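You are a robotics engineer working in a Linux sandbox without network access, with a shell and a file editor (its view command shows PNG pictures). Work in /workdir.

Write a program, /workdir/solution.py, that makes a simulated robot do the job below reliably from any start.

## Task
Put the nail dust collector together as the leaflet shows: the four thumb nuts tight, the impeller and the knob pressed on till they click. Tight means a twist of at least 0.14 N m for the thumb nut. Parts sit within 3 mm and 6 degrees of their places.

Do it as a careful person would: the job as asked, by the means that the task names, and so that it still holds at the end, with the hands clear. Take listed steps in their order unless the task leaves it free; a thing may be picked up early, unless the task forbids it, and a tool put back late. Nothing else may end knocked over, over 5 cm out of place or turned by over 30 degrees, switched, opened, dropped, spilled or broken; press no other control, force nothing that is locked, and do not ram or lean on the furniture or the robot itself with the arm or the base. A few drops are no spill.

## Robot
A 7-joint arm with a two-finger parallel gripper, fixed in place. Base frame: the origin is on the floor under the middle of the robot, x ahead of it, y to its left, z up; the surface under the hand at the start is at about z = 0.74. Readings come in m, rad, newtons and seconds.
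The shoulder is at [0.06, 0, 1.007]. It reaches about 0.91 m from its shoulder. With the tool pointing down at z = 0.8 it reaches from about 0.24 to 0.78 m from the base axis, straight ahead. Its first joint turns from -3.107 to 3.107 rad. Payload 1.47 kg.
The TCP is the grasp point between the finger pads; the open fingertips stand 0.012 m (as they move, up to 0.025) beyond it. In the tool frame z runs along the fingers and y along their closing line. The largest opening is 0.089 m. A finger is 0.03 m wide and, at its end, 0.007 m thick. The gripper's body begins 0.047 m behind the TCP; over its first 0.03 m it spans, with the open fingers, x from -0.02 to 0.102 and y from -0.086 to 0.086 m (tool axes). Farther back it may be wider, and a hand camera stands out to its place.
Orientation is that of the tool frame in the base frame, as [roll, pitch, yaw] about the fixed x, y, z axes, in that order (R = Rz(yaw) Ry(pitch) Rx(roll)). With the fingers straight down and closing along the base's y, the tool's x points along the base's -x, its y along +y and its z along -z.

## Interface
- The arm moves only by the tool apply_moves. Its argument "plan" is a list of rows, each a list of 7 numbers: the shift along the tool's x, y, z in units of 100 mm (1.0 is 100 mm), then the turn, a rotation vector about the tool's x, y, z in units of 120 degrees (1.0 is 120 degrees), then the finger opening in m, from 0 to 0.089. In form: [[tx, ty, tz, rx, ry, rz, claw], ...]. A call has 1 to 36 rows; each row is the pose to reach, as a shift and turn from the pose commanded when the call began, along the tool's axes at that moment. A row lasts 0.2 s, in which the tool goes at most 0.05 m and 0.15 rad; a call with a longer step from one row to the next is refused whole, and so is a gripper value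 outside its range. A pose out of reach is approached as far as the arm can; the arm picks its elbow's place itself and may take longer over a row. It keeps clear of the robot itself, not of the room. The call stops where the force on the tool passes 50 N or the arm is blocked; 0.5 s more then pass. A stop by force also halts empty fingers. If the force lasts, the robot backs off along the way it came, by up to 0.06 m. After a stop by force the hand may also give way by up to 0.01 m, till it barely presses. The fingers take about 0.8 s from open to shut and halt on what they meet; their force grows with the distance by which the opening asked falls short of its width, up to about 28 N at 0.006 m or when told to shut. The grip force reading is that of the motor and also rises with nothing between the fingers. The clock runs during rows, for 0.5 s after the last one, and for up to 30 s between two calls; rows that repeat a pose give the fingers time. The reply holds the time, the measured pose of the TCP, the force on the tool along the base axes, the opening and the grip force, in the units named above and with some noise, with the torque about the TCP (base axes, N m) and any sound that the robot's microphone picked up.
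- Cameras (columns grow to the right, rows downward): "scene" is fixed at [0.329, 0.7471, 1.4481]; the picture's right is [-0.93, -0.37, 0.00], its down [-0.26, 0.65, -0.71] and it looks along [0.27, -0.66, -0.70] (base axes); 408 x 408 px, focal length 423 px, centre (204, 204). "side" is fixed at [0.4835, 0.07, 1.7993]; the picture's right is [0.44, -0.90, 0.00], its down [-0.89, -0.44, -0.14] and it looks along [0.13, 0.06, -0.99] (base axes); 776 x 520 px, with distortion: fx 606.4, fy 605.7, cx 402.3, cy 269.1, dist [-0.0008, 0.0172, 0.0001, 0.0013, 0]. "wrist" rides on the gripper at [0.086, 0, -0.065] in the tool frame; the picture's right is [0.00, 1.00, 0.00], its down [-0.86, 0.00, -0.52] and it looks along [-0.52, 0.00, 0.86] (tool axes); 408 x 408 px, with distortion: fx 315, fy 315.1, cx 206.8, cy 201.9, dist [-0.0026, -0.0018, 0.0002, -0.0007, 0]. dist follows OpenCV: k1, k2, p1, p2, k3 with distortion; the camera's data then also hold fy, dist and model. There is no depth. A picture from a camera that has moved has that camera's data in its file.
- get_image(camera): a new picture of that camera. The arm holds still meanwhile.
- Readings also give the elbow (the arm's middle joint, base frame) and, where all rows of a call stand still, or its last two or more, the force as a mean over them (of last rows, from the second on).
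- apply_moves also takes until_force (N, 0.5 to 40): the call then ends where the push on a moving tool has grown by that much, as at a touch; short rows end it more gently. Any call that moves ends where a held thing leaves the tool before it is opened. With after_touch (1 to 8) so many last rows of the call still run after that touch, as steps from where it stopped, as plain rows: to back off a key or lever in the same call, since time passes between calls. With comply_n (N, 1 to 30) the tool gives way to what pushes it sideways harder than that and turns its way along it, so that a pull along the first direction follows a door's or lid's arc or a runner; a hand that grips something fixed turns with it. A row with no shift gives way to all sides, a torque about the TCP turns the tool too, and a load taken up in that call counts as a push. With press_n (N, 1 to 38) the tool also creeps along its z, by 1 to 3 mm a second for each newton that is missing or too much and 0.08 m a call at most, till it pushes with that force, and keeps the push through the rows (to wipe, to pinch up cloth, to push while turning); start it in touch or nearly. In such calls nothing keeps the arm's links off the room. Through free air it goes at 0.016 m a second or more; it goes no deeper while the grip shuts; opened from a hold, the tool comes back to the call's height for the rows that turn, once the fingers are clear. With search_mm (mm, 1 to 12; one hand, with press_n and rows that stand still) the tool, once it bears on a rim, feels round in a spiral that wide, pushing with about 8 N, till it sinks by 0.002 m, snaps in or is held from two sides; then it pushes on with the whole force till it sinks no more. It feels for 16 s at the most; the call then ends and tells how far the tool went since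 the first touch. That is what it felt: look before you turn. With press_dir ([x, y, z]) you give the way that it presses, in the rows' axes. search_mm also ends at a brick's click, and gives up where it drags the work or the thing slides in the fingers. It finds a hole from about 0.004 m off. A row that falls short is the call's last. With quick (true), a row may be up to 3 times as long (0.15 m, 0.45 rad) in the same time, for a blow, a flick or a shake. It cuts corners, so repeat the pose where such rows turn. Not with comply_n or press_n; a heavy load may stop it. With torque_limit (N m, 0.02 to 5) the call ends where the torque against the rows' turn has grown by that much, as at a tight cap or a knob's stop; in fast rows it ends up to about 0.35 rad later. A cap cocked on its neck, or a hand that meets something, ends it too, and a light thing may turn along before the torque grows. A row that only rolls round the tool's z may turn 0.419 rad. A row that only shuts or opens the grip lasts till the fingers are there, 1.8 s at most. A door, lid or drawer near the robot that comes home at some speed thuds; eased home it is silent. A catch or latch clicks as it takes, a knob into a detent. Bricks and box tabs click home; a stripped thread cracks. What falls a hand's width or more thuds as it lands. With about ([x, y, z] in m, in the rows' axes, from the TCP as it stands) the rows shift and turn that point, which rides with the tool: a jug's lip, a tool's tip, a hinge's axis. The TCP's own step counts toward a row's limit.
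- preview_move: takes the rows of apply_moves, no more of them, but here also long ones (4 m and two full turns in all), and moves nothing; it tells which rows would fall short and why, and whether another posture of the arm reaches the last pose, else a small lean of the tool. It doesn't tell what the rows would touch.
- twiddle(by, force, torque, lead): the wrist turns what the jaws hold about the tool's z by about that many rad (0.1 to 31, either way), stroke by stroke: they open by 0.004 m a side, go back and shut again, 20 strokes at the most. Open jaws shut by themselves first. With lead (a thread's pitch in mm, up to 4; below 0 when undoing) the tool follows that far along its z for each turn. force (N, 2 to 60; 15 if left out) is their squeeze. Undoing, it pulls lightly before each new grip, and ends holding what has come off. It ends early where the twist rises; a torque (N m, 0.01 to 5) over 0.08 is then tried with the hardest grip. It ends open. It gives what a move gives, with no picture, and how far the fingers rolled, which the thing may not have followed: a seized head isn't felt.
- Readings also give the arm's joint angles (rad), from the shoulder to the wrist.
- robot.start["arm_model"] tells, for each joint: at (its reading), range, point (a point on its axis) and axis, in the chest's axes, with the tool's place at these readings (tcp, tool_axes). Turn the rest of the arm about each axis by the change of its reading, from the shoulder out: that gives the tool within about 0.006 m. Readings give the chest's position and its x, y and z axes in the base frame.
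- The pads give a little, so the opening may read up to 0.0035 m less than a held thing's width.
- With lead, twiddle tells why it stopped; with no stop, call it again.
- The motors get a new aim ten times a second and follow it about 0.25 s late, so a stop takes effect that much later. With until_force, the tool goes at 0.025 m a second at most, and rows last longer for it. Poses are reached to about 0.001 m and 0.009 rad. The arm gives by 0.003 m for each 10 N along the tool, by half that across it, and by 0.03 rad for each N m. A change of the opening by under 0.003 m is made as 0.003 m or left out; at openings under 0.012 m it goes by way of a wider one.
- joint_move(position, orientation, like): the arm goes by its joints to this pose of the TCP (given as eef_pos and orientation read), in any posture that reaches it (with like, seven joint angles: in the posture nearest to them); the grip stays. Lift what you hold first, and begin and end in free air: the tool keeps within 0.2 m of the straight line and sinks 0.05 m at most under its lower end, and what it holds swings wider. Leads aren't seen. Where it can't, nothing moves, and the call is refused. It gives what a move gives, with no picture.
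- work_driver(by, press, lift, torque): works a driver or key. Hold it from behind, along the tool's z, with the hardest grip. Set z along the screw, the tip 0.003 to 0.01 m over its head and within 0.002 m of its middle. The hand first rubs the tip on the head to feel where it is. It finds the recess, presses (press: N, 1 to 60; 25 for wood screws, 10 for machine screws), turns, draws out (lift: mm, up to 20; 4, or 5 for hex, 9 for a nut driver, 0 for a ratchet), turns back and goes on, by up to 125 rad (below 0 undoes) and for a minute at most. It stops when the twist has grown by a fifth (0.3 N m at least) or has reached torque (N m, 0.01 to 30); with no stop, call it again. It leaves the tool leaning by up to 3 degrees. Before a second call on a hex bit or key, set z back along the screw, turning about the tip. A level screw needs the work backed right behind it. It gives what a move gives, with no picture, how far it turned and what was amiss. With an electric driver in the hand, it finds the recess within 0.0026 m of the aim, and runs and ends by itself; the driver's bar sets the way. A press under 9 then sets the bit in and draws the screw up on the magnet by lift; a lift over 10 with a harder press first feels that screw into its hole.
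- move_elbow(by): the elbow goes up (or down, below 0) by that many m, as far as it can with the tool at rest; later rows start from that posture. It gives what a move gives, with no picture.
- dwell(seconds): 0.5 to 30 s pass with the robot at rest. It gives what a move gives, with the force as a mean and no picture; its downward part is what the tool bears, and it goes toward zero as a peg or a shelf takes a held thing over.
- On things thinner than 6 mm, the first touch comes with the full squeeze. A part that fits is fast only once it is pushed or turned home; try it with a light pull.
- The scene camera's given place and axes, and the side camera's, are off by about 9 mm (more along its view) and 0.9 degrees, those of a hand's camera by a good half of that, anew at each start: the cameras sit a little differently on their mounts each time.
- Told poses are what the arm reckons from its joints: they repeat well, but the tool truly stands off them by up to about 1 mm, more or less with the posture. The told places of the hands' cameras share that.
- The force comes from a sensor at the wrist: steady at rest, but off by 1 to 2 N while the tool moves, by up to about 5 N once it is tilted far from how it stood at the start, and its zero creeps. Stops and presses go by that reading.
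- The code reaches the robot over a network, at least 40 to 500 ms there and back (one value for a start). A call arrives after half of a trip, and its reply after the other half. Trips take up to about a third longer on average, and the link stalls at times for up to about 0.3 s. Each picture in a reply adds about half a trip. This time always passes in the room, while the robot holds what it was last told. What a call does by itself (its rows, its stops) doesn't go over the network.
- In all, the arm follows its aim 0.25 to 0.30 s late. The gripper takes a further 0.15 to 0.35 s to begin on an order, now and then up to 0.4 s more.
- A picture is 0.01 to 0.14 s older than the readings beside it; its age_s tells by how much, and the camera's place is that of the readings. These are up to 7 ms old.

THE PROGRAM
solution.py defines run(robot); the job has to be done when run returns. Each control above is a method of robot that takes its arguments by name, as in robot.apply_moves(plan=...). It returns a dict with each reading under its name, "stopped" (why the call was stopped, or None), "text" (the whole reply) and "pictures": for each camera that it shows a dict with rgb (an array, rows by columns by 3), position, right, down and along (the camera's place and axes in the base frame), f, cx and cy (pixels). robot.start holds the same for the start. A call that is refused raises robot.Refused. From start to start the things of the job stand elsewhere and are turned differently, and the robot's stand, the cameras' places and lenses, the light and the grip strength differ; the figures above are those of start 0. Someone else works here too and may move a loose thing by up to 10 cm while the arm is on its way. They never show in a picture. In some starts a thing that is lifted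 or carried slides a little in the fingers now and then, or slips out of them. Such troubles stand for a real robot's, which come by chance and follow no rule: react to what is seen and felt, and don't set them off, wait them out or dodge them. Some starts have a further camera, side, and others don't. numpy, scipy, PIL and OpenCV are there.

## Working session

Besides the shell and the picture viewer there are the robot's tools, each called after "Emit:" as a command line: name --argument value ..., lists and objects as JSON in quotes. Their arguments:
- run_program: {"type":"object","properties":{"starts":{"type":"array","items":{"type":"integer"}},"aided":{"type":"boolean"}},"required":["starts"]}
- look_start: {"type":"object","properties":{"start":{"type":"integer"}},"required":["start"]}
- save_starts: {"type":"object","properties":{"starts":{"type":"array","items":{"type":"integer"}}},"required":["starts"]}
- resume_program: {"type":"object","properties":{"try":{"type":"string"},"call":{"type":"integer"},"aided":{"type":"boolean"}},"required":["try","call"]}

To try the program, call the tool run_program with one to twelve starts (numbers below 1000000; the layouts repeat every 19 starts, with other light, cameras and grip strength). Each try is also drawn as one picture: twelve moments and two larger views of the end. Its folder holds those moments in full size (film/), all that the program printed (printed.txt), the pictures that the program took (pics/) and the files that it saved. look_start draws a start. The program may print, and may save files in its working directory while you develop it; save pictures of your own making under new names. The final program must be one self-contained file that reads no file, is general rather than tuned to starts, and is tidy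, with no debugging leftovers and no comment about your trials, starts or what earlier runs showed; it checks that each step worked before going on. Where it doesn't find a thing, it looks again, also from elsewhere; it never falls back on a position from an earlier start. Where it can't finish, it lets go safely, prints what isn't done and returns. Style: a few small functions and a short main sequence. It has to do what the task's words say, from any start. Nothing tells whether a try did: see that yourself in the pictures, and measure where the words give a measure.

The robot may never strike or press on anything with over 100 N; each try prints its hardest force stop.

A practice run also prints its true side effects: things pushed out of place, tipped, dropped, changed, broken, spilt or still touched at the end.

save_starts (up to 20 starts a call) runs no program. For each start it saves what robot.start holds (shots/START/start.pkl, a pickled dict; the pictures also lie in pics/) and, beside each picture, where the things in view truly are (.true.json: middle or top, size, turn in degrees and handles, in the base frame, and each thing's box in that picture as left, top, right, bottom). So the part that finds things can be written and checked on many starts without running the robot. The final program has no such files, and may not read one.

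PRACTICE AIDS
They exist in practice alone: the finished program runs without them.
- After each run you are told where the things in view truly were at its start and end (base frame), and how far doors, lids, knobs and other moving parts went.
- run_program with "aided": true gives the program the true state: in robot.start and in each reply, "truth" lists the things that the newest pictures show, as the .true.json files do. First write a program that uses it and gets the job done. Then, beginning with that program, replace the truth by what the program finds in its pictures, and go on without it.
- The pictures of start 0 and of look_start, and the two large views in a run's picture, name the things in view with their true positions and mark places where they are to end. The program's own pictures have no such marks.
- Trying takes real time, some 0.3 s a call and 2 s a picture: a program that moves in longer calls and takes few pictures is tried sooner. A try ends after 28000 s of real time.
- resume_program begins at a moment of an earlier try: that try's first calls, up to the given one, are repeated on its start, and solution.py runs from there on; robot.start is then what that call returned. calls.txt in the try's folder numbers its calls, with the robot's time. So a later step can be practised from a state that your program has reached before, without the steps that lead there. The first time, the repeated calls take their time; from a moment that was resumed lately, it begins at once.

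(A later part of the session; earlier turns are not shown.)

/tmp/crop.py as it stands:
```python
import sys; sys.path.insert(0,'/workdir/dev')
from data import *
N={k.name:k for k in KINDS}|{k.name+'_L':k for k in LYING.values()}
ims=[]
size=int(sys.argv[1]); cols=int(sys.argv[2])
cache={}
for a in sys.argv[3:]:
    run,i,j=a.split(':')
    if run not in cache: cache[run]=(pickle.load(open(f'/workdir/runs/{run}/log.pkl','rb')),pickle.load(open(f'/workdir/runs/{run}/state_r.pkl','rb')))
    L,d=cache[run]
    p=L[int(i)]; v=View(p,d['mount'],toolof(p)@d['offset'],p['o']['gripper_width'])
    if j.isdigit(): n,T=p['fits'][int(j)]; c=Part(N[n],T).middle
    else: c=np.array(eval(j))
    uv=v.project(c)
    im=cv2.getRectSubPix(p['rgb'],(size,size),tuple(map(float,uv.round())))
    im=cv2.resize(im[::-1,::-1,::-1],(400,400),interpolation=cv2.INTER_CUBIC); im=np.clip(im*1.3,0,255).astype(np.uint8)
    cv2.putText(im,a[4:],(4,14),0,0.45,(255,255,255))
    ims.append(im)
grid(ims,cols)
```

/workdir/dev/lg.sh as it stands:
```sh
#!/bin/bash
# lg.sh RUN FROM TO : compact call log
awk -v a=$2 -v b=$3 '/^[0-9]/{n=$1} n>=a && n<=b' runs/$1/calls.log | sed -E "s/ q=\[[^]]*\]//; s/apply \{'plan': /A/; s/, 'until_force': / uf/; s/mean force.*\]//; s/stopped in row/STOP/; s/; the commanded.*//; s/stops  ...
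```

Emit:
run_program --starts '[120,121,122,123,124,125,126,127,128,129,130,131]' --aided true

```text
start 120: the program ran to its end; ended at 1784 s after 511 calls; force stops 0; side effects: none; picture: runs/023_start120/film.png
truly, at the start (base frame, m): damper sleeve middle [0.566, 0.243, 0.754], turned 24.0 degrees; damper sleeve middle [0.588, 0.192, 0.754], turned -90.0 degrees; damper sleeve middle [0.588, 0.147, 0.754], turned -90.0 degrees; damper sleeve middle [0.588, 0.102, 0.754], turned -90.0 degrees; fan frame middle [0.557, 0.498, 0.76], turned -8.0 degrees; collector cover middle [0.709, 0.424, 0.799], turned 92.0 degrees; pleated filter middle [0.76, -0.125, 0.758], turned 89.0 degrees; intake grille middle [0.547, -0.096, 0.758], turned 9.0 degrees; thumb nut middle [0.528, 0.198, 0.754], turned -94.0 degrees; thumb nut middle [0.735, 0.011, 0.754], turned -120.0 degrees; thumb nut middle [0.71, 0.282, 0.754], turned 114.0 degrees; thumb nut middle [0.645, 0.003, 0.754], turned 86.0 degrees; impeller middle [0.556, 0.319, 0.761], turned 17.0 degrees; speed knob middle [0.545, 0.099, 0.756], turned 72.0 degrees; collector work board middle [0.653, 0.152, 0.744], turned -90.0 degrees
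truly, at the end (base frame, m): damper sleeve middle [0.677, 0.211, 0.774], turned 22.0 degrees; damper sleeve middle [0.76, 0.21, 0.774], turned -31.0 degrees; damper sleeve middle [0.677, 0.128, 0.774], turned -150.0 degrees; damper sleeve middle [0.759, 0.128, 0.774], turned -75.0 degrees; fan frame middle [0.719, 0.169, 0.792], turned -90.0 degrees; collector cover middle [0.719, 0.152, 0.811], turned -90.0 degrees; pleated filter middle [0.719, 0.17, 0.834], turned 89.0 degrees; intake grille middle [0.719, 0.17, 0.854], turned 90.0 degrees; thumb nut middle [0.678, 0.211, 0.811], turned -123.0 degrees; thumb nut middle [0.759, 0.128, 0.811], turned -115.0 degrees; thumb nut middle [0.76, 0.21, 0.811], turned 46.0 degrees; thumb nut middle [0.677, 0.129, 0.811], turned 96.0 degrees; impeller middle [0.719, 0.169, 0.802], turned -43.0 degrees; speed knob middle [0.628, 0.212, 0.76], turned -171.0 degrees; collector work board middle [0.654, 0.152, 0.744], turned -90.0 degrees; collector base middle [0.718, 0.151, 0.782], turned -90.0 degrees
r@15 0@29 1@43 2@57 3@71 4@85 5@140 6@190 7@240 8@290 Setback: the arm was stopped: stopped in row 12: the held thing left the tool; the commanded pose is now the measured one.
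9@356 Setback: a place was out of reach.
10@390 Setback: the arm was stopped: stopped in row 1: the held thing left the tool; the commanded pose is now the measured one.
11@434 12@448 Setback: the arm was stopped: stopped in row 11: the held thing left the tool; the commanded pose is now the measured one.
Setback: the knob is out of reach.
Setback: the knob is out of reach.
Setback: the knob is out of reach.
Setback: the knob is out of reach.
Setback: the knob is out of reach.
FAILED 13
end call 511 real 5689

start 121: the program ran to its end; ended at 1336 s after 400 calls; force stops 0; side effects: none; picture: runs/023_start121/film.png
truly, at the start (base frame, m): damper sleeve middle [0.562, 0.227, 0.754], turned -89.0 degrees; damper sleeve middle [0.504, 0.17, 0.754], turned 52.0 degrees; damper sleeve middle [0.544, 0.161, 0.754], turned 46.0 degrees; damper sleeve middle [0.506, 0.227, 0.754], turned -29.0 degrees; fan frame middle [0.48, 0.422, 0.76], turned 172.0 degrees; collector cover middle [0.678, 0.387, 0.799], turned -90.0 degrees; pleated filter middle [0.688, -0.083, 0.758], turned -90.0 degrees; intake grille middle [0.487, -0.108, 0.758], turned 126.0 degrees; thumb nut middle [0.566, 0.321, 0.754], turned 153.0 degrees; thumb nut middle [0.624, 0.021, 0.754], turned -16.0 degrees; thumb nut middle [0.491, 0.07, 0.754], turned -16.0 degrees; thumb nut middle [0.562, 0.016, 0.754], turned -143.0 degrees; impeller middle [0.493, 0.307, 0.761], turned -90.0 degrees; speed knob middle [0.513, 0.012, 0.756], turned -69.0 degrees; collector work board middle [0.603, 0.152, 0.744], turned -90.0 degrees
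truly, at the end (base frame, m): damper sleeve middle [0.708, 0.212, 0.774], turned -74.0 degrees; damper sleeve middle [0.709, 0.129, 0.774], turned 83.0 degrees; damper sleeve middle [0.626, 0.13, 0.774], turned -13.0 degrees; damper sleeve middle [0.626, 0.212, 0.774], turned -29.0 degrees; fan frame middle [0.667, 0.171, 0.792], turned -179.0 degrees; collector cover middle [0.667, 0.152, 0.811], turned -90.0 degrees; pleated filter middle [0.667, 0.169, 0.834], turned -90.0 degrees; intake grille middle [0.667, 0.17, 0.854], turned 90.0 degrees; thumb nut middle [0.708, 0.212, 0.811], turned -19.0 degrees; thumb nut middle [0.627, 0.129, 0.811], turned -3.0 degrees; thumb nut middle [0.626, 0.211, 0.811], turned -27.0 degrees; thumb nut middle [0.709, 0.13, 0.811], turned -140.0 degrees; impeller middle [0.667, 0.17, 0.802], turned -119.0 degrees; speed knob middle [0.637, 0.082, 0.862], turned -54.0 degrees; collector work board middle [0.603, 0.152, 0.744], turned -90.0 degrees; collector base middle [0.667, 0.153, 0.782], turned -90.0 degrees
r@15 0@29 1@43 2@57 3@71 4@85 5@141 6@191 7@241 8@291 9@313 Setback: a place was out of reach.
10@336 11@350 12@364 13@398 end call 400 real 4727

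start 122: the program ran to its end; ended at 1372 s after 388 calls; force stops 0; side effects: none; picture: runs/023_start122/film.png
truly, at the start (base frame, m): damper sleeve middle [0.488, 0.287, 0.754], turned -90.0 degrees; damper sleeve middle [0.496, 0.121, 0.754], turned 104.0 degrees; damper sleeve middle [0.463, 0.177, 0.754], turned -123.0 degrees; damper sleeve middle [0.45, 0.14, 0.754], turned -122.0 degrees; fan frame middle [0.442, 0.547, 0.76], turned 163.0 degrees; collector cover middle [0.628, 0.437, 0.799], turned -90.0 degrees; pleated filter middle [0.681, -0.035, 0.758], turned 83.0 degrees; intake grille middle [0.427, -0.04, 0.758], turned 71.0 degrees; thumb nut middle [0.433, 0.287, 0.754], turned -90.0 degrees; thumb nut middle [0.453, 0.081, 0.754], turned -170.0 degrees; thumb nut middle [0.496, 0.077, 0.754], turned 106.0 degrees; thumb nut middle [0.435, 0.221, 0.754], turned -136.0 degrees; impeller middle [0.443, 0.357, 0.761], turned -90.0 degrees; speed knob middle [0.612, 0.074, 0.756], turned -4.0 degrees; collector work board middle [0.553, 0.202, 0.744], turned -90.0 degrees; collector base middle [0.618, 0.202, 0.782], turned -90.0 degrees
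truly, at the end (base frame, m): damper sleeve middle [0.659, 0.26, 0.774], turned -59.0 degrees; damper sleeve middle [0.578, 0.179, 0.774], turned 59.0 degrees; damper sleeve middle [0.66, 0.178, 0.774], turned -107.0 degrees; damper sleeve middle [0.577, 0.26, 0.774], turned -106.0 degrees; fan frame middle [0.619, 0.22, 0.792], turned 91.0 degrees; collector cover middle [0.619, 0.201, 0.811], turned -90.0 degrees; pleated filter middle [0.619, 0.218, 0.834], turned 90.0 degrees; intake grille middle [0.619, 0.218, 0.854], turned 90.0 degrees; thumb nut middle [0.66, 0.261, 0.811], turned -127.0 degrees; thumb nut middle [0.66, 0.179, 0.811], turned -174.0 degrees; thumb nut middle [0.578, 0.178, 0.811], turned 94.0 degrees; thumb nut middle [0.578, 0.26, 0.811], turned -142.0 degrees; impeller middle [0.619, 0.219, 0.802], turned -120.0 degrees; speed knob middle [0.589, 0.131, 0.862], turned 104.0 degrees; collector work board middle [0.555, 0.202, 0.744], turned -90.0 degrees; collector base middle [0.619, 0.202, 0.782], turned -90.0 degrees
r@15 0@29 1@43 2@57 3@71 4@85 5@135 6@185 7@235 8@285 9@306 Setback: a place was out of reach.
10@330 11@344 12@358 13@386 end call 388 real 4837

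start 123: the program ran to its end; ended at 2692 s after 624 calls; force stops 0; side effects: none; picture: runs/023_start123/film.png
truly, at the start (base frame, m): damper sleeve middle [0.588, 0.337, 0.754], turned -90.0 degrees; damper sleeve middle [0.588, 0.292, 0.754], turned -90.0 degrees; damper sleeve middle [0.588, 0.247, 0.754], turned -90.0 degrees; damper sleeve middle [0.555, 0.297, 0.754], turned -3.0 degrees; fan frame middle [0.564, 0.571, 0.76], turned -154.0 degrees; collector cover middle [0.746, 0.49, 0.799], turned 83.0 degrees; pleated filter middle [0.738, 0.017, 0.758], turned -90.0 degrees; intake grille middle [0.557, -0.007, 0.758], turned 0.0 degrees; thumb nut middle [0.533, 0.337, 0.754], turned -90.0 degrees; thumb nut middle [0.552, 0.101, 0.754], turned 8.0 degrees; thumb nut middle [0.533, 0.247, 0.754], turned -90.0 degrees; thumb nut middle [0.663, 0.114, 0.754], turned 13.0 degrees; impeller middle [0.577, 0.414, 0.761], turned -111.0 degrees; speed knob middle [0.748, 0.121, 0.756], turned -165.0 degrees
truly, at the end (base frame, m): damper sleeve middle [0.752, 0.228, 0.774], turned -113.0 degrees; damper sleeve middle [0.753, 0.311, 0.774], turned -29.0 degrees; damper sleeve middle [0.671, 0.228, 0.774], turned -180.0 degrees; damper sleeve middle [0.67, 0.309, 0.774], turned 27.0 degrees; fan frame middle [0.711, 0.269, 0.792], turned -180.0 degrees; collector cover middle [0.527, 0.303, 0.795], turned -61.0 degrees; pleated filter middle [0.738, 0.017, 0.758], turned -90.0 degrees; intake grille middle [0.557, -0.007, 0.758], turned 0.0 degrees; thumb nut middle [0.67, 0.31, 0.811], turned -95.0 degrees; thumb nut middle [0.753, 0.228, 0.811], turned 95.0 degrees; thumb nut middle [0.671, 0.228, 0.811], turned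 -104.0 degrees; thumb nut middle [0.752, 0.31, 0.811], turned -41.0 degrees; impeller middle [0.711, 0.269, 0.802], turned -155.0 degrees; speed knob middle [0.748, 0.121, 0.756], turned -165.0 degrees; collector work board middle [0.653, 0.252, 0.744], turned -90.0 degrees; collector base middle [0.712, 0.251, 0.782], turned -90.0 degrees
r@15 0@29 1@45 2@59 Setback: the sleeve was not gripped.
Setback: the arm was stopped: stopped in row 7: the held thing left the tool; the commanded pose is now the measured one.
3@134 4@148 5@206 6@256 7@307 8@357 9@378 Setback: a place was out of reach.
Setback: the arm was stopped: stopped in row 22: the held thing left the tool; the commanded pose is now the measured one.
Setback: no cover was found.
Setback: no cover was found.
Setback: no cover was found.
Traceback (most recent call last):
  File "solution.py", line 709, in follow
    self.note(self.robot.apply_moves(plan=[[*map(float, step), self.opening] for step in steps], **options))
              ~~~~~~~~~~~~~~~~~~~~~~^^^^^^^^^^^^^^^^^^^^^^^^^^^^^^^^^^^^^^^^^^^^^^^^^^^^^^^^^^^^^^^^^^^^^^^
  File "solution.py", line 1384, in call
    if time.time() - T0 > CAP[0]: raise RuntimeError('time cap')
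                                  ^^^^^^^^^^^^^^^^^^^^^^^^^^^^^^
RuntimeError: time cap

end call 624 real 7201

start 124: the program ran to its end; ended at 1255 s after 381 calls; force stops 0; side effects: none; picture: runs/023_start124/film.png
truly, at the start (base frame, m): damper sleeve middle [0.527, 0.168, 0.754], turned 174.0 degrees; damper sleeve middle [0.525, 0.05, 0.754], turned 10.0 degrees; damper sleeve middle [0.538, 0.097, 0.754], turned -90.0 degrees; damper sleeve middle [0.561, 0.008, 0.754], turned 141.0 degrees; fan frame middle [0.485, 0.458, 0.76], turned 96.0 degrees; collector cover middle [0.658, 0.426, 0.799], turned -171.0 degrees; pleated filter middle [0.688, -0.133, 0.758], turned -90.0 degrees; intake grille middle [0.523, -0.133, 0.758], turned -90.0 degrees; thumb nut middle [0.483, 0.187, 0.754], turned -90.0 degrees; thumb nut middle [0.492, 0.102, 0.754], turned 96.0 degrees; thumb nut middle [0.489, -0.003, 0.754], turned 109.0 degrees; thumb nut middle [0.609, 0.235, 0.754], turned -16.0 degrees; impeller middle [0.493, 0.257, 0.761], turned -90.0 degrees; speed knob middle [0.532, -0.033, 0.756], turned 79.0 degrees; collector work board middle [0.603, 0.102, 0.744], turned -90.0 degrees; collector base middle [0.668, 0.102, 0.782], turned -90.0 degrees
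truly, at the end (base frame, m): damper sleeve middle [0.707, 0.162, 0.774], turned 174.0 degrees; damper sleeve middle [0.625, 0.162, 0.774], turned 24.0 degrees; damper sleeve middle [0.625, 0.08, 0.774], turned -149.0 degrees; damper sleeve middle [0.706, 0.079, 0.774], turned 180.0 degrees; fan frame middle [0.666, 0.121, 0.792], turned 90.0 degrees; collector cover middle [0.666, 0.102, 0.811], turned -90.0 degrees; pleated filter middle [0.666, 0.12, 0.834], turned -90.0 degrees; intake grille middle [0.666, 0.12, 0.854], turned -90.0 degrees; thumb nut middle [0.625, 0.161, 0.811], turned -145.0 degrees; thumb nut middle [0.625, 0.079, 0.811], turned 95.0 degrees; thumb nut middle [0.707, 0.08, 0.811], turned 92.0 degrees; thumb nut middle [0.707, 0.162, 0.811], turned -52.0 degrees; impeller middle [0.666, 0.121, 0.802], turned -90.0 degrees; speed knob middle [0.636, 0.032, 0.862], turned 81.0 degrees; collector work board middle [0.603, 0.102, 0.744], turned -90.0 degrees; collector base middle [0.666, 0.102, 0.782], turned -90.0 degrees
r@15 0@29 1@44 2@58 3@72 4@86 5@136 6@186 7@236 8@286 9@307 Setback: a place was out of reach.
10@330 11@344 12@358 13@379 end call 381 real 4398

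start 125: the program ran to its end; ended at 1444 s after 442 calls; force stops 0; side effects: none; picture: runs/023_start125/film.png
truly, at the start (base frame, m): damper sleeve middle [0.488, 0.337, 0.754], turned -90.0 degrees; damper sleeve middle [0.478, 0.304, 0.754], turned 149.0 degrees; damper sleeve middle [0.488, 0.247, 0.754], turned -90.0 degrees; damper sleeve middle [0.497, 0.164, 0.754], turned -158.0 degrees; fan frame middle [0.456, 0.599, 0.76], turned -15.0 degrees; collector cover middle [0.633, 0.504, 0.799], turned -179.0 degrees; pleated filter middle [0.656, -0.004, 0.758], turned -10.0 degrees; intake grille middle [0.473, 0.017, 0.758], turned -90.0 degrees; thumb nut middle [0.453, 0.352, 0.754], turned 164.0 degrees; thumb nut middle [0.433, 0.292, 0.754], turned -90.0 degrees; thumb nut middle [0.433, 0.247, 0.754], turned -90.0 degrees; thumb nut middle [0.47, 0.117, 0.754], turned -69.0 degrees; impeller middle [0.456, 0.442, 0.761], turned 12.0 degrees; speed knob middle [0.447, 0.16, 0.756], turned 30.0 degrees
truly, at the end (base frame, m): damper sleeve middle [0.65, 0.31, 0.774], turned 13.0 degrees; damper sleeve middle [0.568, 0.31, 0.774], turned 151.0 degrees; damper sleeve middle [0.653, 0.228, 0.774], turned -74.0 degrees; damper sleeve middle [0.57, 0.227, 0.774], turned -84.0 degrees; fan frame middle [0.611, 0.269, 0.792], turned -89.0 degrees; collector cover middle [0.61, 0.25, 0.811], turned -89.0 degrees; pleated filter middle [0.61, 0.268, 0.834], turned -90.0 degrees; intake grille middle [0.611, 0.268, 0.854], turned -89.0 degrees; thumb nut middle [0.651, 0.311, 0.811], turned 128.0 degrees; thumb nut middle [0.569, 0.31, 0.811], turned -116.0 degrees; thumb nut middle [0.57, 0.228, 0.811], turned -125.0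 degrees; thumb nut middle [0.652, 0.229, 0.811], turned -82.0 degrees; impeller middle [0.611, 0.269, 0.802], turned -32.0 degrees; speed knob middle [0.581, 0.18, 0.862], turned -15.0 degrees; collector work board middle [0.554, 0.253, 0.744], turned -90.0 degrees; collector base middle [0.611, 0.251, 0.782], turned -89.0 degrees
r@15 Setback: the sleeve was not gripped.
0@60 Setback: the sleeve has shifted in the fingers.
1@104 2@118 3@132 4@146 5@196 6@246 7@296 8@346 9@367 Setback: a place was out of reach.
10@391 11@405 12@419 13@440 end call 442 real 4782

start 126: the program ran to its end; ended at 1479 s after 433 calls; force stops 0; side effects: none; picture: runs/023_start126/film.png
truly, at the start (base frame, m): damper sleeve middle [0.496, 0.097, 0.754], turned 144.0 degrees; damper sleeve middle [0.517, 0.188, 0.754], turned -1.0 degrees; damper sleeve middle [0.481, 0.136, 0.754], turned -91.0 degrees; damper sleeve middle [0.488, 0.052, 0.754], turned -90.0 degrees; fan frame middle [0.458, 0.377, 0.76], turned -90.0 degrees; collector cover middle [0.649, 0.348, 0.799], turned -94.0 degrees; pleated filter middle [0.638, -0.133, 0.758], turned -90.0 degrees; intake grille middle [0.478, -0.153, 0.758], turned -97.0 degrees; thumb nut middle [0.433, 0.187, 0.754], turned -90.0 degrees; thumb nut middle [0.433, 0.142, 0.754], turned -90.0 degrees; thumb nut middle [0.528, -0.048, 0.754], turned -40.0 degrees; thumb nut middle [0.445, 0.045, 0.754], turned 174.0 degrees; impeller middle [0.443, 0.257, 0.761], turned -90.0 degrees; speed knob middle [0.581, -0.028, 0.756], turned -20.0 degrees
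truly, at the end (base frame, m): damper sleeve middle [0.572, 0.08, 0.774], turned 85.0 degrees; damper sleeve middle [0.652, 0.163, 0.774], turned 15.0 degrees; damper sleeve middle [0.57, 0.162, 0.774], turned -95.0 degrees; damper sleeve middle [0.654, 0.081, 0.774], turned -43.0 degrees; fan frame middle [0.611, 0.121, 0.792], turned -89.0 degrees; collector cover middle [0.611, 0.103, 0.811], turned -89.0 degrees; pleated filter middle [0.611, 0.121, 0.834], turned -89.0 degrees; intake grille middle [0.611, 0.121, 0.854], turned -89.0 degrees; thumb nut middle [0.57, 0.161, 0.811], turned -140.0 degrees; thumb nut middle [0.652, 0.163, 0.811], turned -143.0 degrees; thumb nut middle [0.653, 0.081, 0.811], turned -41.0 degrees; thumb nut middle [0.571, 0.079, 0.811], turned -163.0 degrees; impeller middle [0.611, 0.121, 0.802], turned -105.0 degrees; speed knob middle [0.582, 0.033, 0.862], turned 71.0 degrees; collector work board middle [0.554, 0.103, 0.744], turned -90.0 degrees; collector base middle [0.612, 0.103, 0.782], turned -89.0 degrees
r@15 0@29 1@43 2@57 3@71 4@85 5@135 6@185 7@235 8@285 9@307 Setback: a place was out of reach.
Setback: the arm was stopped: stopped in row 9: the held thing left the tool; the commanded pose is now the measured one.
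10@359 11@373 12@387 13@431 end call 433 real 5075

start 127: the program ran to its end; ended at 1500 s after 448 calls; force stops 0; side effects: none; picture: runs/023_start127/film.png
truly, at the start (base frame, m): damper sleeve middle [0.581, 0.113, 0.754], turned -94.0 degrees; damper sleeve middle [0.588, 0.192, 0.754], turned -90.0 degrees; damper sleeve middle [0.553, 0.199, 0.754], turned 162.0 degrees; damper sleeve middle [0.596, 0.078, 0.754], turned -141.0 degrees; fan frame middle [0.568, 0.435, 0.76], turned 116.0 degrees; collector cover middle [0.728, 0.387, 0.799], turned -90.0 degrees; pleated filter middle [0.738, -0.083, 0.758], turned -90.0 degrees; intake grille middle [0.573, -0.109, 0.758], turned -22.0 degrees; thumb nut middle [0.533, 0.237, 0.754], turned -90.0 degrees; thumb nut middle [0.628, 0.019, 0.754], turned 48.0 degrees; thumb nut middle [0.682, 0.031, 0.754], turned 83.0 degrees; thumb nut middle [0.539, 0.12, 0.754], turned -10.0 degrees; impeller middle [0.543, 0.307, 0.761], turned -90.0 degrees; speed knob middle [0.532, 0.012, 0.756], turned -34.0 degrees; collector work board middle [0.653, 0.152, 0.744], turned -90.0 degrees
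truly, at the end (base frame, m): damper sleeve middle [0.756, 0.131, 0.774], turned -79.0 degrees; damper sleeve middle [0.756, 0.213, 0.774], turned -30.0 degrees; damper sleeve middle [0.674, 0.213, 0.774], turned -153.0 degrees; damper sleeve middle [0.674, 0.13, 0.774], turned -156.0 degrees; fan frame middle [0.715, 0.172, 0.792], turned 90.0 degrees; collector cover middle [0.714, 0.153, 0.811], turned -90.0 degrees; pleated filter middle [0.715, 0.171, 0.834], turned -90.0 degrees; intake grille middle [0.714, 0.171, 0.854], turned -90.0 degrees; thumb nut middle [0.674, 0.213, 0.811], turned -143.0 degrees; thumb nut middle [0.674, 0.131, 0.811], turned 52.0 degrees; thumb nut middle [0.756, 0.213, 0.811], turned 163.0 degrees; thumb nut middle [0.756, 0.131, 0.811], turned 86.0 degrees; impeller middle [0.715, 0.172, 0.802], turned -120.0 degrees; speed knob middle [0.684, 0.083, 0.862], turned -20.0 degrees; collector work board middle [0.655, 0.153, 0.744], turned -90.0 degrees; collector base middle [0.715, 0.154, 0.782], turned -90.0 degrees
r@15 0@29 1@43 2@57 3@71 4@85 5@135 Setback: the arm was stopped: stopped in row 16: the held thing left the tool; the commanded pose is now the measured one.
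6@190 7@241 8@291 9@313 Setback: a place was out of reach.
10@336 11@350 Setback: the arm was stopped: stopped in row 5: the held thing left the tool; the commanded pose is now the measured one.
Setback: the arm was stopped: stopped in row 5: the held thing left the tool; the commanded pose is now the measured one.
12@424 13@446 end call 448 real 4946

start 128: the program ran to its end; ended at 1490 s after 421 calls; force stops 0; side effects: none; picture: runs/023_start128/film.png
truly, at the start (base frame, m): damper sleeve middle [0.609, 0.284, 0.754], turned -101.0 degrees; damper sleeve middle [0.588, 0.242, 0.754], turned -90.0 degrees; damper sleeve middle [0.588, 0.197, 0.754], turned -90.0 degrees; damper sleeve middle [0.588, 0.152, 0.754], turned -90.0 degrees; fan frame middle [0.557, 0.488, 0.76], turned 32.0 degrees; collector cover middle [0.74, 0.508, 0.799], turned 98.0 degrees; pleated filter middle [0.723, -0.021, 0.758], turned -152.0 degrees; intake grille middle [0.535, -0.024, 0.758], turned 117.0 degrees; thumb nut middle [0.612, 0.332, 0.754], turned -105.0 degrees; thumb nut middle [0.533, 0.242, 0.754], turned -90.0 degrees; thumb nut middle [0.533, 0.197, 0.754], turned -90.0 degrees; thumb nut middle [0.561, 0.091, 0.754], turned -16.0 degrees; impeller middle [0.543, 0.357, 0.761], turned -90.0 degrees; speed knob middle [0.675, 0.329, 0.756], turned 74.0 degrees; collector work board middle [0.653, 0.202, 0.744], turned -90.0 degrees; collector base middle [0.718, 0.202, 0.782], turned -90.0 degrees
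truly, at the end (base frame, m): damper sleeve middle [0.762, 0.26, 0.774], turned -86.0 degrees; damper sleeve middle [0.679, 0.26, 0.774], turned -90.0 degrees; damper sleeve middle [0.679, 0.178, 0.774], turned -149.0 degrees; damper sleeve middle [0.761, 0.178, 0.774], turned -164.0 degrees; fan frame middle [0.721, 0.219, 0.792], turned 0.0 degrees; collector cover middle [0.72, 0.201, 0.811], turned -90.0 degrees; pleated filter middle [0.72, 0.218, 0.834], turned -90.0 degrees; intake grille middle [0.721, 0.218, 0.854], turned 90.0 degrees; thumb nut middle [0.762, 0.26, 0.811], turned -119.0 degrees; thumb nut middle [0.68, 0.26, 0.811], turned -104.0 degrees; thumb nut middle [0.679, 0.178, 0.811], turned -142.0 degrees; thumb nut middle [0.761, 0.178, 0.811], turned -111.0 degrees; impeller middle [0.721, 0.219, 0.802], turned -105.0 degrees; speed knob middle [0.689, 0.131, 0.862], turned 0.0 degrees; collector work board middle [0.655, 0.202, 0.744], turned -90.0 degrees; collector base middle [0.72, 0.201, 0.782], turned -90.0 degrees
r@15 0@29 1@43 2@67 3@81 4@95 5@149 6@199 7@254 8@304 9@328 Setback: a place was out of reach.
10@363 11@377 12@391 13@419 end call 421 real 5223

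start 129: the program ran to its end; ended at 1389 s after 420 calls; force stops 0; side effects: none; picture: runs/023_start129/film.png
truly, at the start (base frame, m): damper sleeve middle [0.588, 0.237, 0.754], turned -90.0 degrees; damper sleeve middle [0.588, 0.192, 0.754], turned -90.0 degrees; damper sleeve middle [0.588, 0.147, 0.754], turned -90.0 degrees; damper sleeve middle [0.588, 0.102, 0.754], turned -90.0 degrees; fan frame middle [0.538, 0.488, 0.76], turned 135.0 degrees; collector cover middle [0.724, 0.426, 0.799], turned 3.0 degrees; pleated filter middle [0.73, -0.059, 0.758], turned -2.0 degrees; intake grille middle [0.547, -0.069, 0.758], turned 114.0 degrees; thumb nut middle [0.67, 0.286, 0.754], turned 144.0 degrees; thumb nut middle [0.612, 0.291, 0.754], turned -146.0 degrees; thumb nut middle [0.548, 0.196, 0.754], turned 18.0 degrees; thumb nut middle [0.533, 0.102, 0.754], turned -90.0 degrees; impeller middle [0.543, 0.307, 0.761], turned -90.0 degrees; speed knob middle [0.553, 0.056, 0.756], turned 92.0 degrees
truly, at the end (base frame, m): damper sleeve middle [0.672, 0.211, 0.774], turned -106.0 degrees; damper sleeve middle [0.754, 0.211, 0.774], turned -30.0 degrees; damper sleeve middle [0.673, 0.129, 0.774], turned -150.0 degrees; damper sleeve middle [0.754, 0.129, 0.774], turned 16.0 degrees; fan frame middle [0.714, 0.17, 0.792], turned 90.0 degrees; collector cover middle [0.713, 0.153, 0.811], turned -90.0 degrees; pleated filter middle [0.713, 0.171, 0.834], turned 90.0 degrees; intake grille middle [0.713, 0.171, 0.854], turned 90.0 degrees; thumb nut middle [0.754, 0.211, 0.811], turned -132.0 degrees; thumb nut middle [0.754, 0.129, 0.811], turned -157.0 degrees; thumb nut middle [0.672, 0.129, 0.811], turned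 8.0 degrees; thumb nut middle [0.672, 0.211, 0.811], turned -98.0 degrees; impeller middle [0.714, 0.17, 0.802], turned -135.0 degrees; speed knob middle [0.683, 0.083, 0.862], turned 123.0 degrees; collector work board middle [0.654, 0.152, 0.744], turned -90.0 degrees; collector base middle [0.713, 0.152, 0.782], turned -90.0 degrees
r@15 0@29 1@43 2@59 3@73 4@87 5@139 6@189 7@239 8@289 9@311 Setback: a place was out of reach.
10@339 Setback: the arm was stopped: stopped in row 6: the held thing left the tool; the commanded pose is now the measured one.
11@382 12@396 13@418 end call 420 real 4831

start 130: the program ran to its end; ended at 1302 s after 396 calls; force stops 0; side effects: none; picture: runs/023_start130/film.png
truly, at the start (base frame, m): damper sleeve middle [0.612, 0.189, 0.754], turned 125.0 degrees; damper sleeve middle [0.588, 0.142, 0.754], turned -90.0 degrees; damper sleeve middle [0.588, 0.097, 0.754], turned -90.0 degrees; damper sleeve middle [0.549, 0.062, 0.754], turned -121.0 degrees; fan frame middle [0.546, 0.44, 0.76], turned -61.0 degrees; collector cover middle [0.728, 0.337, 0.799], turned -90.0 degrees; pleated filter middle [0.738, -0.133, 0.758], turned -90.0 degrees; intake grille middle [0.535, -0.2, 0.758], turned -174.0 degrees; thumb nut middle [0.533, 0.187, 0.754], turned -90.0 degrees; thumb nut middle [0.533, 0.142, 0.754], turned -90.0 degrees; thumb nut middle [0.566, -0.056, 0.754], turned 48.0 degrees; thumb nut middle [0.594, -0.004, 0.754], turned -60.0 degrees; impeller middle [0.543, 0.257, 0.761], turned -90.0 degrees; speed knob middle [0.658, -0.04, 0.756], turned -125.0 degrees
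truly, at the end (base frame, m): damper sleeve middle [0.759, 0.162, 0.774], turned 141.0 degrees; damper sleeve middle [0.76, 0.079, 0.774], turned -41.0 degrees; damper sleeve middle [0.678, 0.078, 0.774], turned -131.0 degrees; damper sleeve middle [0.676, 0.16, 0.774], turned -106.0 degrees; fan frame middle [0.718, 0.12, 0.792], turned -90.0 degrees; collector cover middle [0.718, 0.102, 0.811], turned -90.0 degrees; pleated filter middle [0.719, 0.121, 0.834], turned -90.0 degrees; intake grille middle [0.719, 0.119, 0.854], turned -90.0 degrees; thumb nut middle [0.677, 0.161, 0.811], turned -140.0 degrees; thumb nut middle [0.759, 0.161, 0.811], turned 159.0 degrees; thumb nut middle [0.76, 0.08, 0.811], turned 34.0 degrees; thumb nut middle [0.678, 0.079, 0.811], turned -67.0 degrees; impeller middle [0.718, 0.12, 0.802], turned -120.0 degrees; speed knob middle [0.689, 0.032, 0.862], turned -39.0 degrees; collector work board middle [0.655, 0.102, 0.744], turned -90.0 degrees; collector base middle [0.719, 0.102, 0.782], turned -89.0 degrees
r@15 0@29 1@43 2@57 3@71 4@85 5@144 6@194 7@244 8@294 9@315 Setback: a place was out of reach.
10@338 11@352 12@366 13@394 end call 396 real 4554

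start 131: the program ran to its end; ended at 1453 s after 410 calls; force stops 0; side effects: none; picture: runs/023_start131/film.png
truly, at the start (base frame, m): damper sleeve middle [0.588, 0.237, 0.754], turned -90.0 degrees; damper sleeve middle [0.568, 0.202, 0.754], turned -114.0 degrees; damper sleeve middle [0.584, 0.133, 0.754], turned 75.0 degrees; damper sleeve middle [0.589, 0.071, 0.754], turned 15.0 degrees; fan frame middle [0.565, 0.484, 0.76], turned -173.0 degrees; collector cover middle [0.728, 0.387, 0.799], turned -90.0 degrees; pleated filter middle [0.698, -0.092, 0.758], turned -93.0 degrees; intake grille middle [0.53, -0.12, 0.758], turned -107.0 degrees; thumb nut middle [0.533, 0.237, 0.754], turned -90.0 degrees; thumb nut middle [0.65, 0.008, 0.754], turned -166.0 degrees; thumb nut middle [0.533, 0.147, 0.754], turned -90.0 degrees; thumb nut middle [0.533, 0.102, 0.754], turned -90.0 degrees; impeller middle [0.543, 0.307, 0.761], turned -90.0 degrees; speed knob middle [0.59, 0.0, 0.756], turned -97.0 degrees
truly, at the end (base frame, m): damper sleeve middle [0.758, 0.213, 0.774], turned -166.0 degrees; damper sleeve middle [0.675, 0.213, 0.774], turned -114.0 degrees; damper sleeve middle [0.675, 0.13, 0.774], turned -12.0 degrees; damper sleeve middle [0.758, 0.13, 0.774], turned 120.0 degrees; fan frame middle [0.717, 0.172, 0.792], turned -180.0 degrees; collector cover middle [0.717, 0.154, 0.811], turned -90.0 degrees; pleated filter middle [0.716, 0.172, 0.834], turned -91.0 degrees; intake grille middle [0.717, 0.172, 0.854], turned -91.0 degrees; thumb nut middle [0.758, 0.213, 0.811], turned -11.0 degrees; thumb nut middle [0.676, 0.131, 0.811], turned -160.0 degrees; thumb nut middle [0.758, 0.131, 0.811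], turned 157.0 degrees; thumb nut middle [0.676, 0.213, 0.811], turned -97.0 degrees; impeller middle [0.717, 0.172, 0.802], turned -119.0 degrees; speed knob middle [0.686, 0.084, 0.862], turned -82.0 degrees; collector work board middle [0.655, 0.152, 0.744], turned -90.0 degrees; collector base middle [0.717, 0.154, 0.782], turned -90.0 degrees
r@15 0@39 Setback: the arm was stopped: stopped in row 19: the held thing left the tool; the commanded pose is now the measured one.
1@72 2@86 3@100 4@114 5@164 6@214 7@264 8@314 9@335 Setback: a place was out of reach.
10@358 11@372 12@386 13@408 end call 410 real 5096
```

```bash
cd /workdir; dev/lg.sh 023_start124 307 322 210; echo; dev/lg.sh 023_start122 306 316 210
```

```text
307 A12 t=1078.5 p=[0.6608,0.1189,0.8627] o=[-3.142,0.026,0.197] F=[0.2,0.2,-1.3] w=0.0 
== 9 call 307 t=1078.5 real=3951
308 A22 t=1083.7 p=[0.5871,0.4169,0.8847] o=[3.123,0.0,-1.421] F=[0.4,0.0,-1.2] w=0.0888 
>> Setback: a place was out of reach.
309 A3 t=1084.8 p=[0.5872,0.4167,0.8848] o=[3.123,0.0,-1.421] F=[0.1,0.3,-1.2] w=0.0888 
310 A23 t=1090.1 p=[0.4514,0.1491,1.0323] o=[-3.135,0.009,0.37] F=[0.0,0.5,-1.3] w=0.0888 
311 A26 t=1096.0 p=[0.6018,-0.1606,1.0898] o=[3.14,-0.426,-0.286] F=[0.4,0.3,-1.5] w=0.0888 
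312 PIC 51
313 A19 t=1100.6 p=[0.6017,0.0993,1.0892] o=[3.14,-0.431,0.182] F=[0.1,0.2,-1.5] w=0.0888 
314 PIC 52
315 A18 t=1105.0 p=[0.6025,0.3774,1.0896] o=[3.14,-0.433,0.611] F=[0.3,0.1,-1.4] w=0.0888 
316 PIC 53
317 A30 t=1113.6 p=[0.5879,0.4163,0.893] o=[3.138,-0.005,-1.419] F=[-0.3,0.5,-1.1] w=0.0888 
318 PIC 54
   fit#54 cover 0.92 d=[-0.3,-0.0,0.1] r=[0.2,-0.3,-0.2] at=[0.6582,0.4278,0.7997] truth[0.658,0.426,0.799] y-171.0 t0
319 A1 t=1115.3 p=[0.5879,0.4162,0.8931] o=[3.138,-0.005,-1.419] F=[-0.5,0.5,-1.0] w=0.0599 
320 A18 uf5 t=1119.5 p=[0.5889,0.4172,0.8381] o=[-3.138,-0.002,-1.419] F=[-0.2,0.3,-1.0] w=0.0599 
321 A1 t=1121.5 p=[0.589,0.4169,0.8381] o=[-3.138,-0.002,-1.421] F=[-0.8,-0.2,-1.1] w=0.0513 
322 A3 uf7 t=1122.7 p=[0.5887,0.4174,0.8505] o=[3.141,-0.002,-1.421] F=[0.1,0.4,-3.8] w=0.0513 

306 A12 t=1166.3 p=[0.6147,0.2169,0.8649] o=[-3.14,0.022,0.372] F=[-0.3,0.5,-0.7] w=0.0 
== 9 call 306 t=1166.3 real=4282
307 A11 t=1169.4 p=[0.6259,0.3666,0.8856] o=[3.133,0.028,0.005] F=[-0.3,0.3,-0.6] w=0.0888 
>> Setback: a place was out of reach.
308 A3 t=1170.9 p=[0.6261,0.3662,0.8859] o=[3.132,0.026,0.005] F=[-0.4,0.5,-0.5] w=0.0888 
309 A16 t=1175.0 p=[0.4503,0.1498,1.0325] o=[3.142,0.007,0.368] F=[0.1,0.4,-0.5] w=0.0888 
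310 A21 t=1180.1 p=[0.5486,-0.0685,1.09] o=[3.141,-0.428,-0.143] F=[0.1,0.7,0.1] w=0.0888 
311 PIC 51
312 A21 t=1185.7 p=[0.5474,0.1888,1.0906] o=[3.141,-0.433,0.365] F=[0.0,0.7,0.0] w=0.0888 
313 PIC 52
314 A18 t=1190.7 p=[0.5487,0.4672,1.0901] o=[3.142,-0.433,0.761] F=[0.0,0.8,0.3] w=0.0888 
315 PIC 53
316 A16 t=1196.9 p=[0.6297,0.3682,0.8938] o=[3.138,0.01,0.002] F=[-0.8,0.7,-0.5] w=0.0888 
```

```bash
cd /workdir; dev/lg.sh 023_start124 300 307 230; dev/lg.sh 023_start124 373 381 230
```

```text
300 PIC 50
   fit#50 fan f 0.70 d=[0.0,-0.0,-0.2] r=[0.0,0.0,0.0] at=[0.6665,0.1218,0.7921] truth[0.666,0.121,0.792] y90.0 t0
   fit#50 fan f 0.70 d=[0.0,-0.0,-0.2] r=[0.0,0.0,-0.1] at=[0.6665,0.1218,0.7921] truth[0.666,0.121,0.792] y90.0 t0
   fit#50 impel 0.96 d=[0.2,-0.1,0.1] r=[0.0,0.0,0.0] at=[0.6669,0.1218,0.8026] truth[0.666,0.121,0.803] y-89.0 t0
301 A1 t=1063.8 p=[0.6671,0.1209,0.865] o=[3.142,0.003,0.272] F=[0.2,0.4,-1.0] w=0.0 
302 A4 t=1065.2 p=[0.6667,0.1208,0.8935] o=[-3.141,0.002,0.197] F=[0.2,0.3,-1.0] w=0.0 
303 A10 uf5 t=1067.8 p=[0.6669,0.1204,0.8475] o=[3.14,0.002,0.197] F=[0.0,0.4,-1.2] w=0.0 
304 A12 uf3 t=1070.3 p=[0.6668,0.1202,0.8408] o=[3.14,0.002,0.197] F=[0.1,0.5,-0.5] w=0.0 STOP 10
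305 A10,'press_n': 12,'press_dir': [0.002,-0.002,1.0],'comply_n': 2 t=1072.9 p=[0.667,0.1202,0.8405] o=[-3.141,-0.003,0.197] F=[-0.8,-0.2,12.6] w=0.0 
306 A10,'press_n': 25,'press_dir': [-0.003,0.001,1.0],'comply_n': 2 t=1075.5 p=[0.6665,0.1206,0.8394] o=[3.138,-0.001,0.197] F=[-1.6,0.1,25.5] w=0.0  / heard: snap
307 A12 t=1078.5 p=[0.6608,0.1189,0.8627] o=[-3.142,0.026,0.197] F=[0.2,0.2,-1.3] w=0.0 
== 9 call 307 t=1078.5 real=3951
373 A1 t=1237.0 p=[0.6371,0.0327,0.9171] o=[-3.14,0.0,0.007] F=[0.4,0.7,-1.6] w=0.0 
374 A3 t=1238.2 p=[0.6366,0.0323,0.9056] o=[-3.14,0.0,0.059] F=[0.5,0.5,-1.8] w=0.0 
375 A1 uf5 t=1239.0 p=[0.6363,0.032,0.9021] o=[-3.14,0.0,0.058] F=[0.3,0.4,-1.7] w=0.0 
376 A12 uf3 t=1241.4 p=[0.637,0.0323,0.8958] o=[-3.14,0.0,0.058] F=[0.5,0.3,-1.2] w=0.0 STOP 9
377 A10,'press_n': 12,'press_dir': [0.0,0.002,1.0],'comply_n': 2 t=1244.0 p=[0.6382,0.0324,0.8958] o=[3.138,-0.009,0.057] F=[-0.5,0.3,11.0] w=0.0 
378 A10,'press_n': 25,'press_dir': [-0.009,-0.004,1.0],'comply_n': 2 t=1246.6 p=[0.6379,0.0323,0.8947] o=[3.14,-0.012,0.058] F=[0.4,0.8,23.1] w=0.0  / heard: snap
379 A12 t=1249.6 p=[0.6325,0.0321,0.9192] o=[3.14,0.012,0.058] F=[0.6,0.2,-1.8] w=0.0 
== 13 call 379 t=1249.6 real=4390
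380 A3 t=1250.8 p=[0.6325,0.0321,0.9188] o=[3.14,0.014,0.057] F=[0.6,0.1,-1.9] w=0.0 
381 A15 t=1254.5 p=[0.45,0.1487,1.0264] o=[3.141,0.016,0.367] F=[0.6,0.4,-2.0] w=0.0 
>> end call 381 real 4398
```

```bash
cd /workdir; grep -E "inspect#|Setback|^==" runs/023_start123/calls.log | cut -c1-190 | sed -n 1,45p; cat dev/crop.py
```

```text
== r call 15 t=41.9 real=116
== 0 call 29 t=96.2 real=216
== 1 call 45 t=139.8 real=363
== 2 call 59 t=179.1 real=453
>> Setback: the sleeve was not gripped.
   inspect#24 sleeve at [0.675, 0.312, 0.766] -> None 9s
   inspect#29 sleeve at [0.602, 0.217, 0.746] -> sleeve [0.6007, 0.2154, 0.7527] y0 t0 truth[0.603, 0.215, 0.754] y5.0 t0 8s
>> Setback: the arm was stopped: stopped in row 7: the held thing left the tool; the commanded pose is now the measured one.
   inspect#35 sleeve at [0.675, 0.312, 0.766] -> None 8s
   inspect#40 sleeve at [0.602, 0.217, 0.746] -> sleeve [0.602, 0.2153, 0.7525] y0 t0 truth[0.604, 0.215, 0.754] y10.0 t0 10s
== 3 call 134 t=420.8 real=901
== 4 call 148 t=461.4 real=1004
== 5 call 206 t=689.1 real=1874
== 6 call 256 t=904.1 real=2746
== 7 call 307 t=1131.4 real=3689
== 8 call 357 t=1348.2 real=4600
== 9 call 378 t=1402.5 real=4769
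>> Setback: a place was out of reach.
>> Setback: the arm was stopped: stopped in row 22: the held thing left the tool; the commanded pose is now the measured one.
   inspect#84 cover at [0.71, 0.251, 0.758] -> None 15s
   inspect#89 cover at [0.522, 0.303, 0.746] -> None 23s
   inspect#91 cover at [0.558, 0.321, 0.746] -> None 23s
   inspect#96 cover at [0.506, 0.301, 0.746] -> None 17s
   inspect#98 cover at [0.514, 0.317, 0.746] -> None 17s
   inspect#100 cover at [0.524, 0.373, 0.746] -> None 14s
   inspect#105 cover at [0.846, 0.419, 0.746] -> None 15s
   inspect#107 cover at [0.846, 0.385, 0.746] -> None 20s
   inspect#109 cover at [0.846, 0.283, 0.746] -> None 13s
>> Setback: no cover was found.
   inspect#114 cover at [0.71, 0.252, 0.758] -> None 16s
   inspect#119 cover at [0.522, 0.303, 0.746] -> None 14s
   inspect#121 cover at [0.558, 0.321, 0.746] -> None 18s
   inspect#126 cover at [0.508, 0.301, 0.746] -> None 16s
   inspect#128 cover at [0.514, 0.317, 0.746] -> None 18s
   inspect#130 cover at [0.522, 0.373, 0.746] -> None 17s
   inspect#135 cover at [0.846, 0.419, 0.746] -> None 22s
   inspect#137 cover at [0.846, 0.383, 0.746] -> None 17s
   inspect#139 cover at [0.846, 0.281, 0.746] -> None 25s
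>> Setback: no cover was found.
   inspect#144 cover at [0.71, 0.252, 0.758] -> None 19s
   inspect#149 cover at [0.522, 0.303, 0.746] -> None 16s
   inspect#151 cover at [0.558, 0.321, 0.746] -> None 15s
   inspect#156 cover at [0.506, 0.301, 0.746] -> None 26s
   inspect#158 cover at [0.514, 0.317, 0.746] -> None 22s
   inspect#160 cover at [0.522, 0.373, 0.746] -> None 21s
import sys; sys.path.insert(0,'/workdir/dev')
from data import *
N=NAMES
ims=[]
size=int(sys.argv[1]); cols=int(sys.argv[2])
cache={}
for a in sys.argv[3:]:
    run,i,j=a.split(':')
    if run not in cache: cache[run]=(pickle.load(open(f'/workdir/runs/{run}/log.pkl','rb')),pickle.load(open(f'/workdir/runs/{run}/state_r.pkl','rb')))
    L,d=cache[run]
    p=L[int(i)]; v=View(p,d['mount'],toolof(p)@d['offset'],p['o']['gripper_width'])
    if j.isdigit(): n,T=p['fits'][int(j)]; c=Part(N[n],T).middle
    else: c=np.array(eval(j))
    uv=v.project(c)
    im=cv2.getRectSubPix(p['rgb'],(size,size),tuple(map(float,uv.round())))
    im=cv2.resize(im[::-1,::-1,::-1],(400,400),interpolation=cv2.INTER_CUBIC); im=np.clip(im*1.3,0,255).astype(np.uint8)
    cv2.putText(im,a[4:],(4,14),0,0.45,(255,255,255))
    ims.append(im)
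grid(ims,cols)
```

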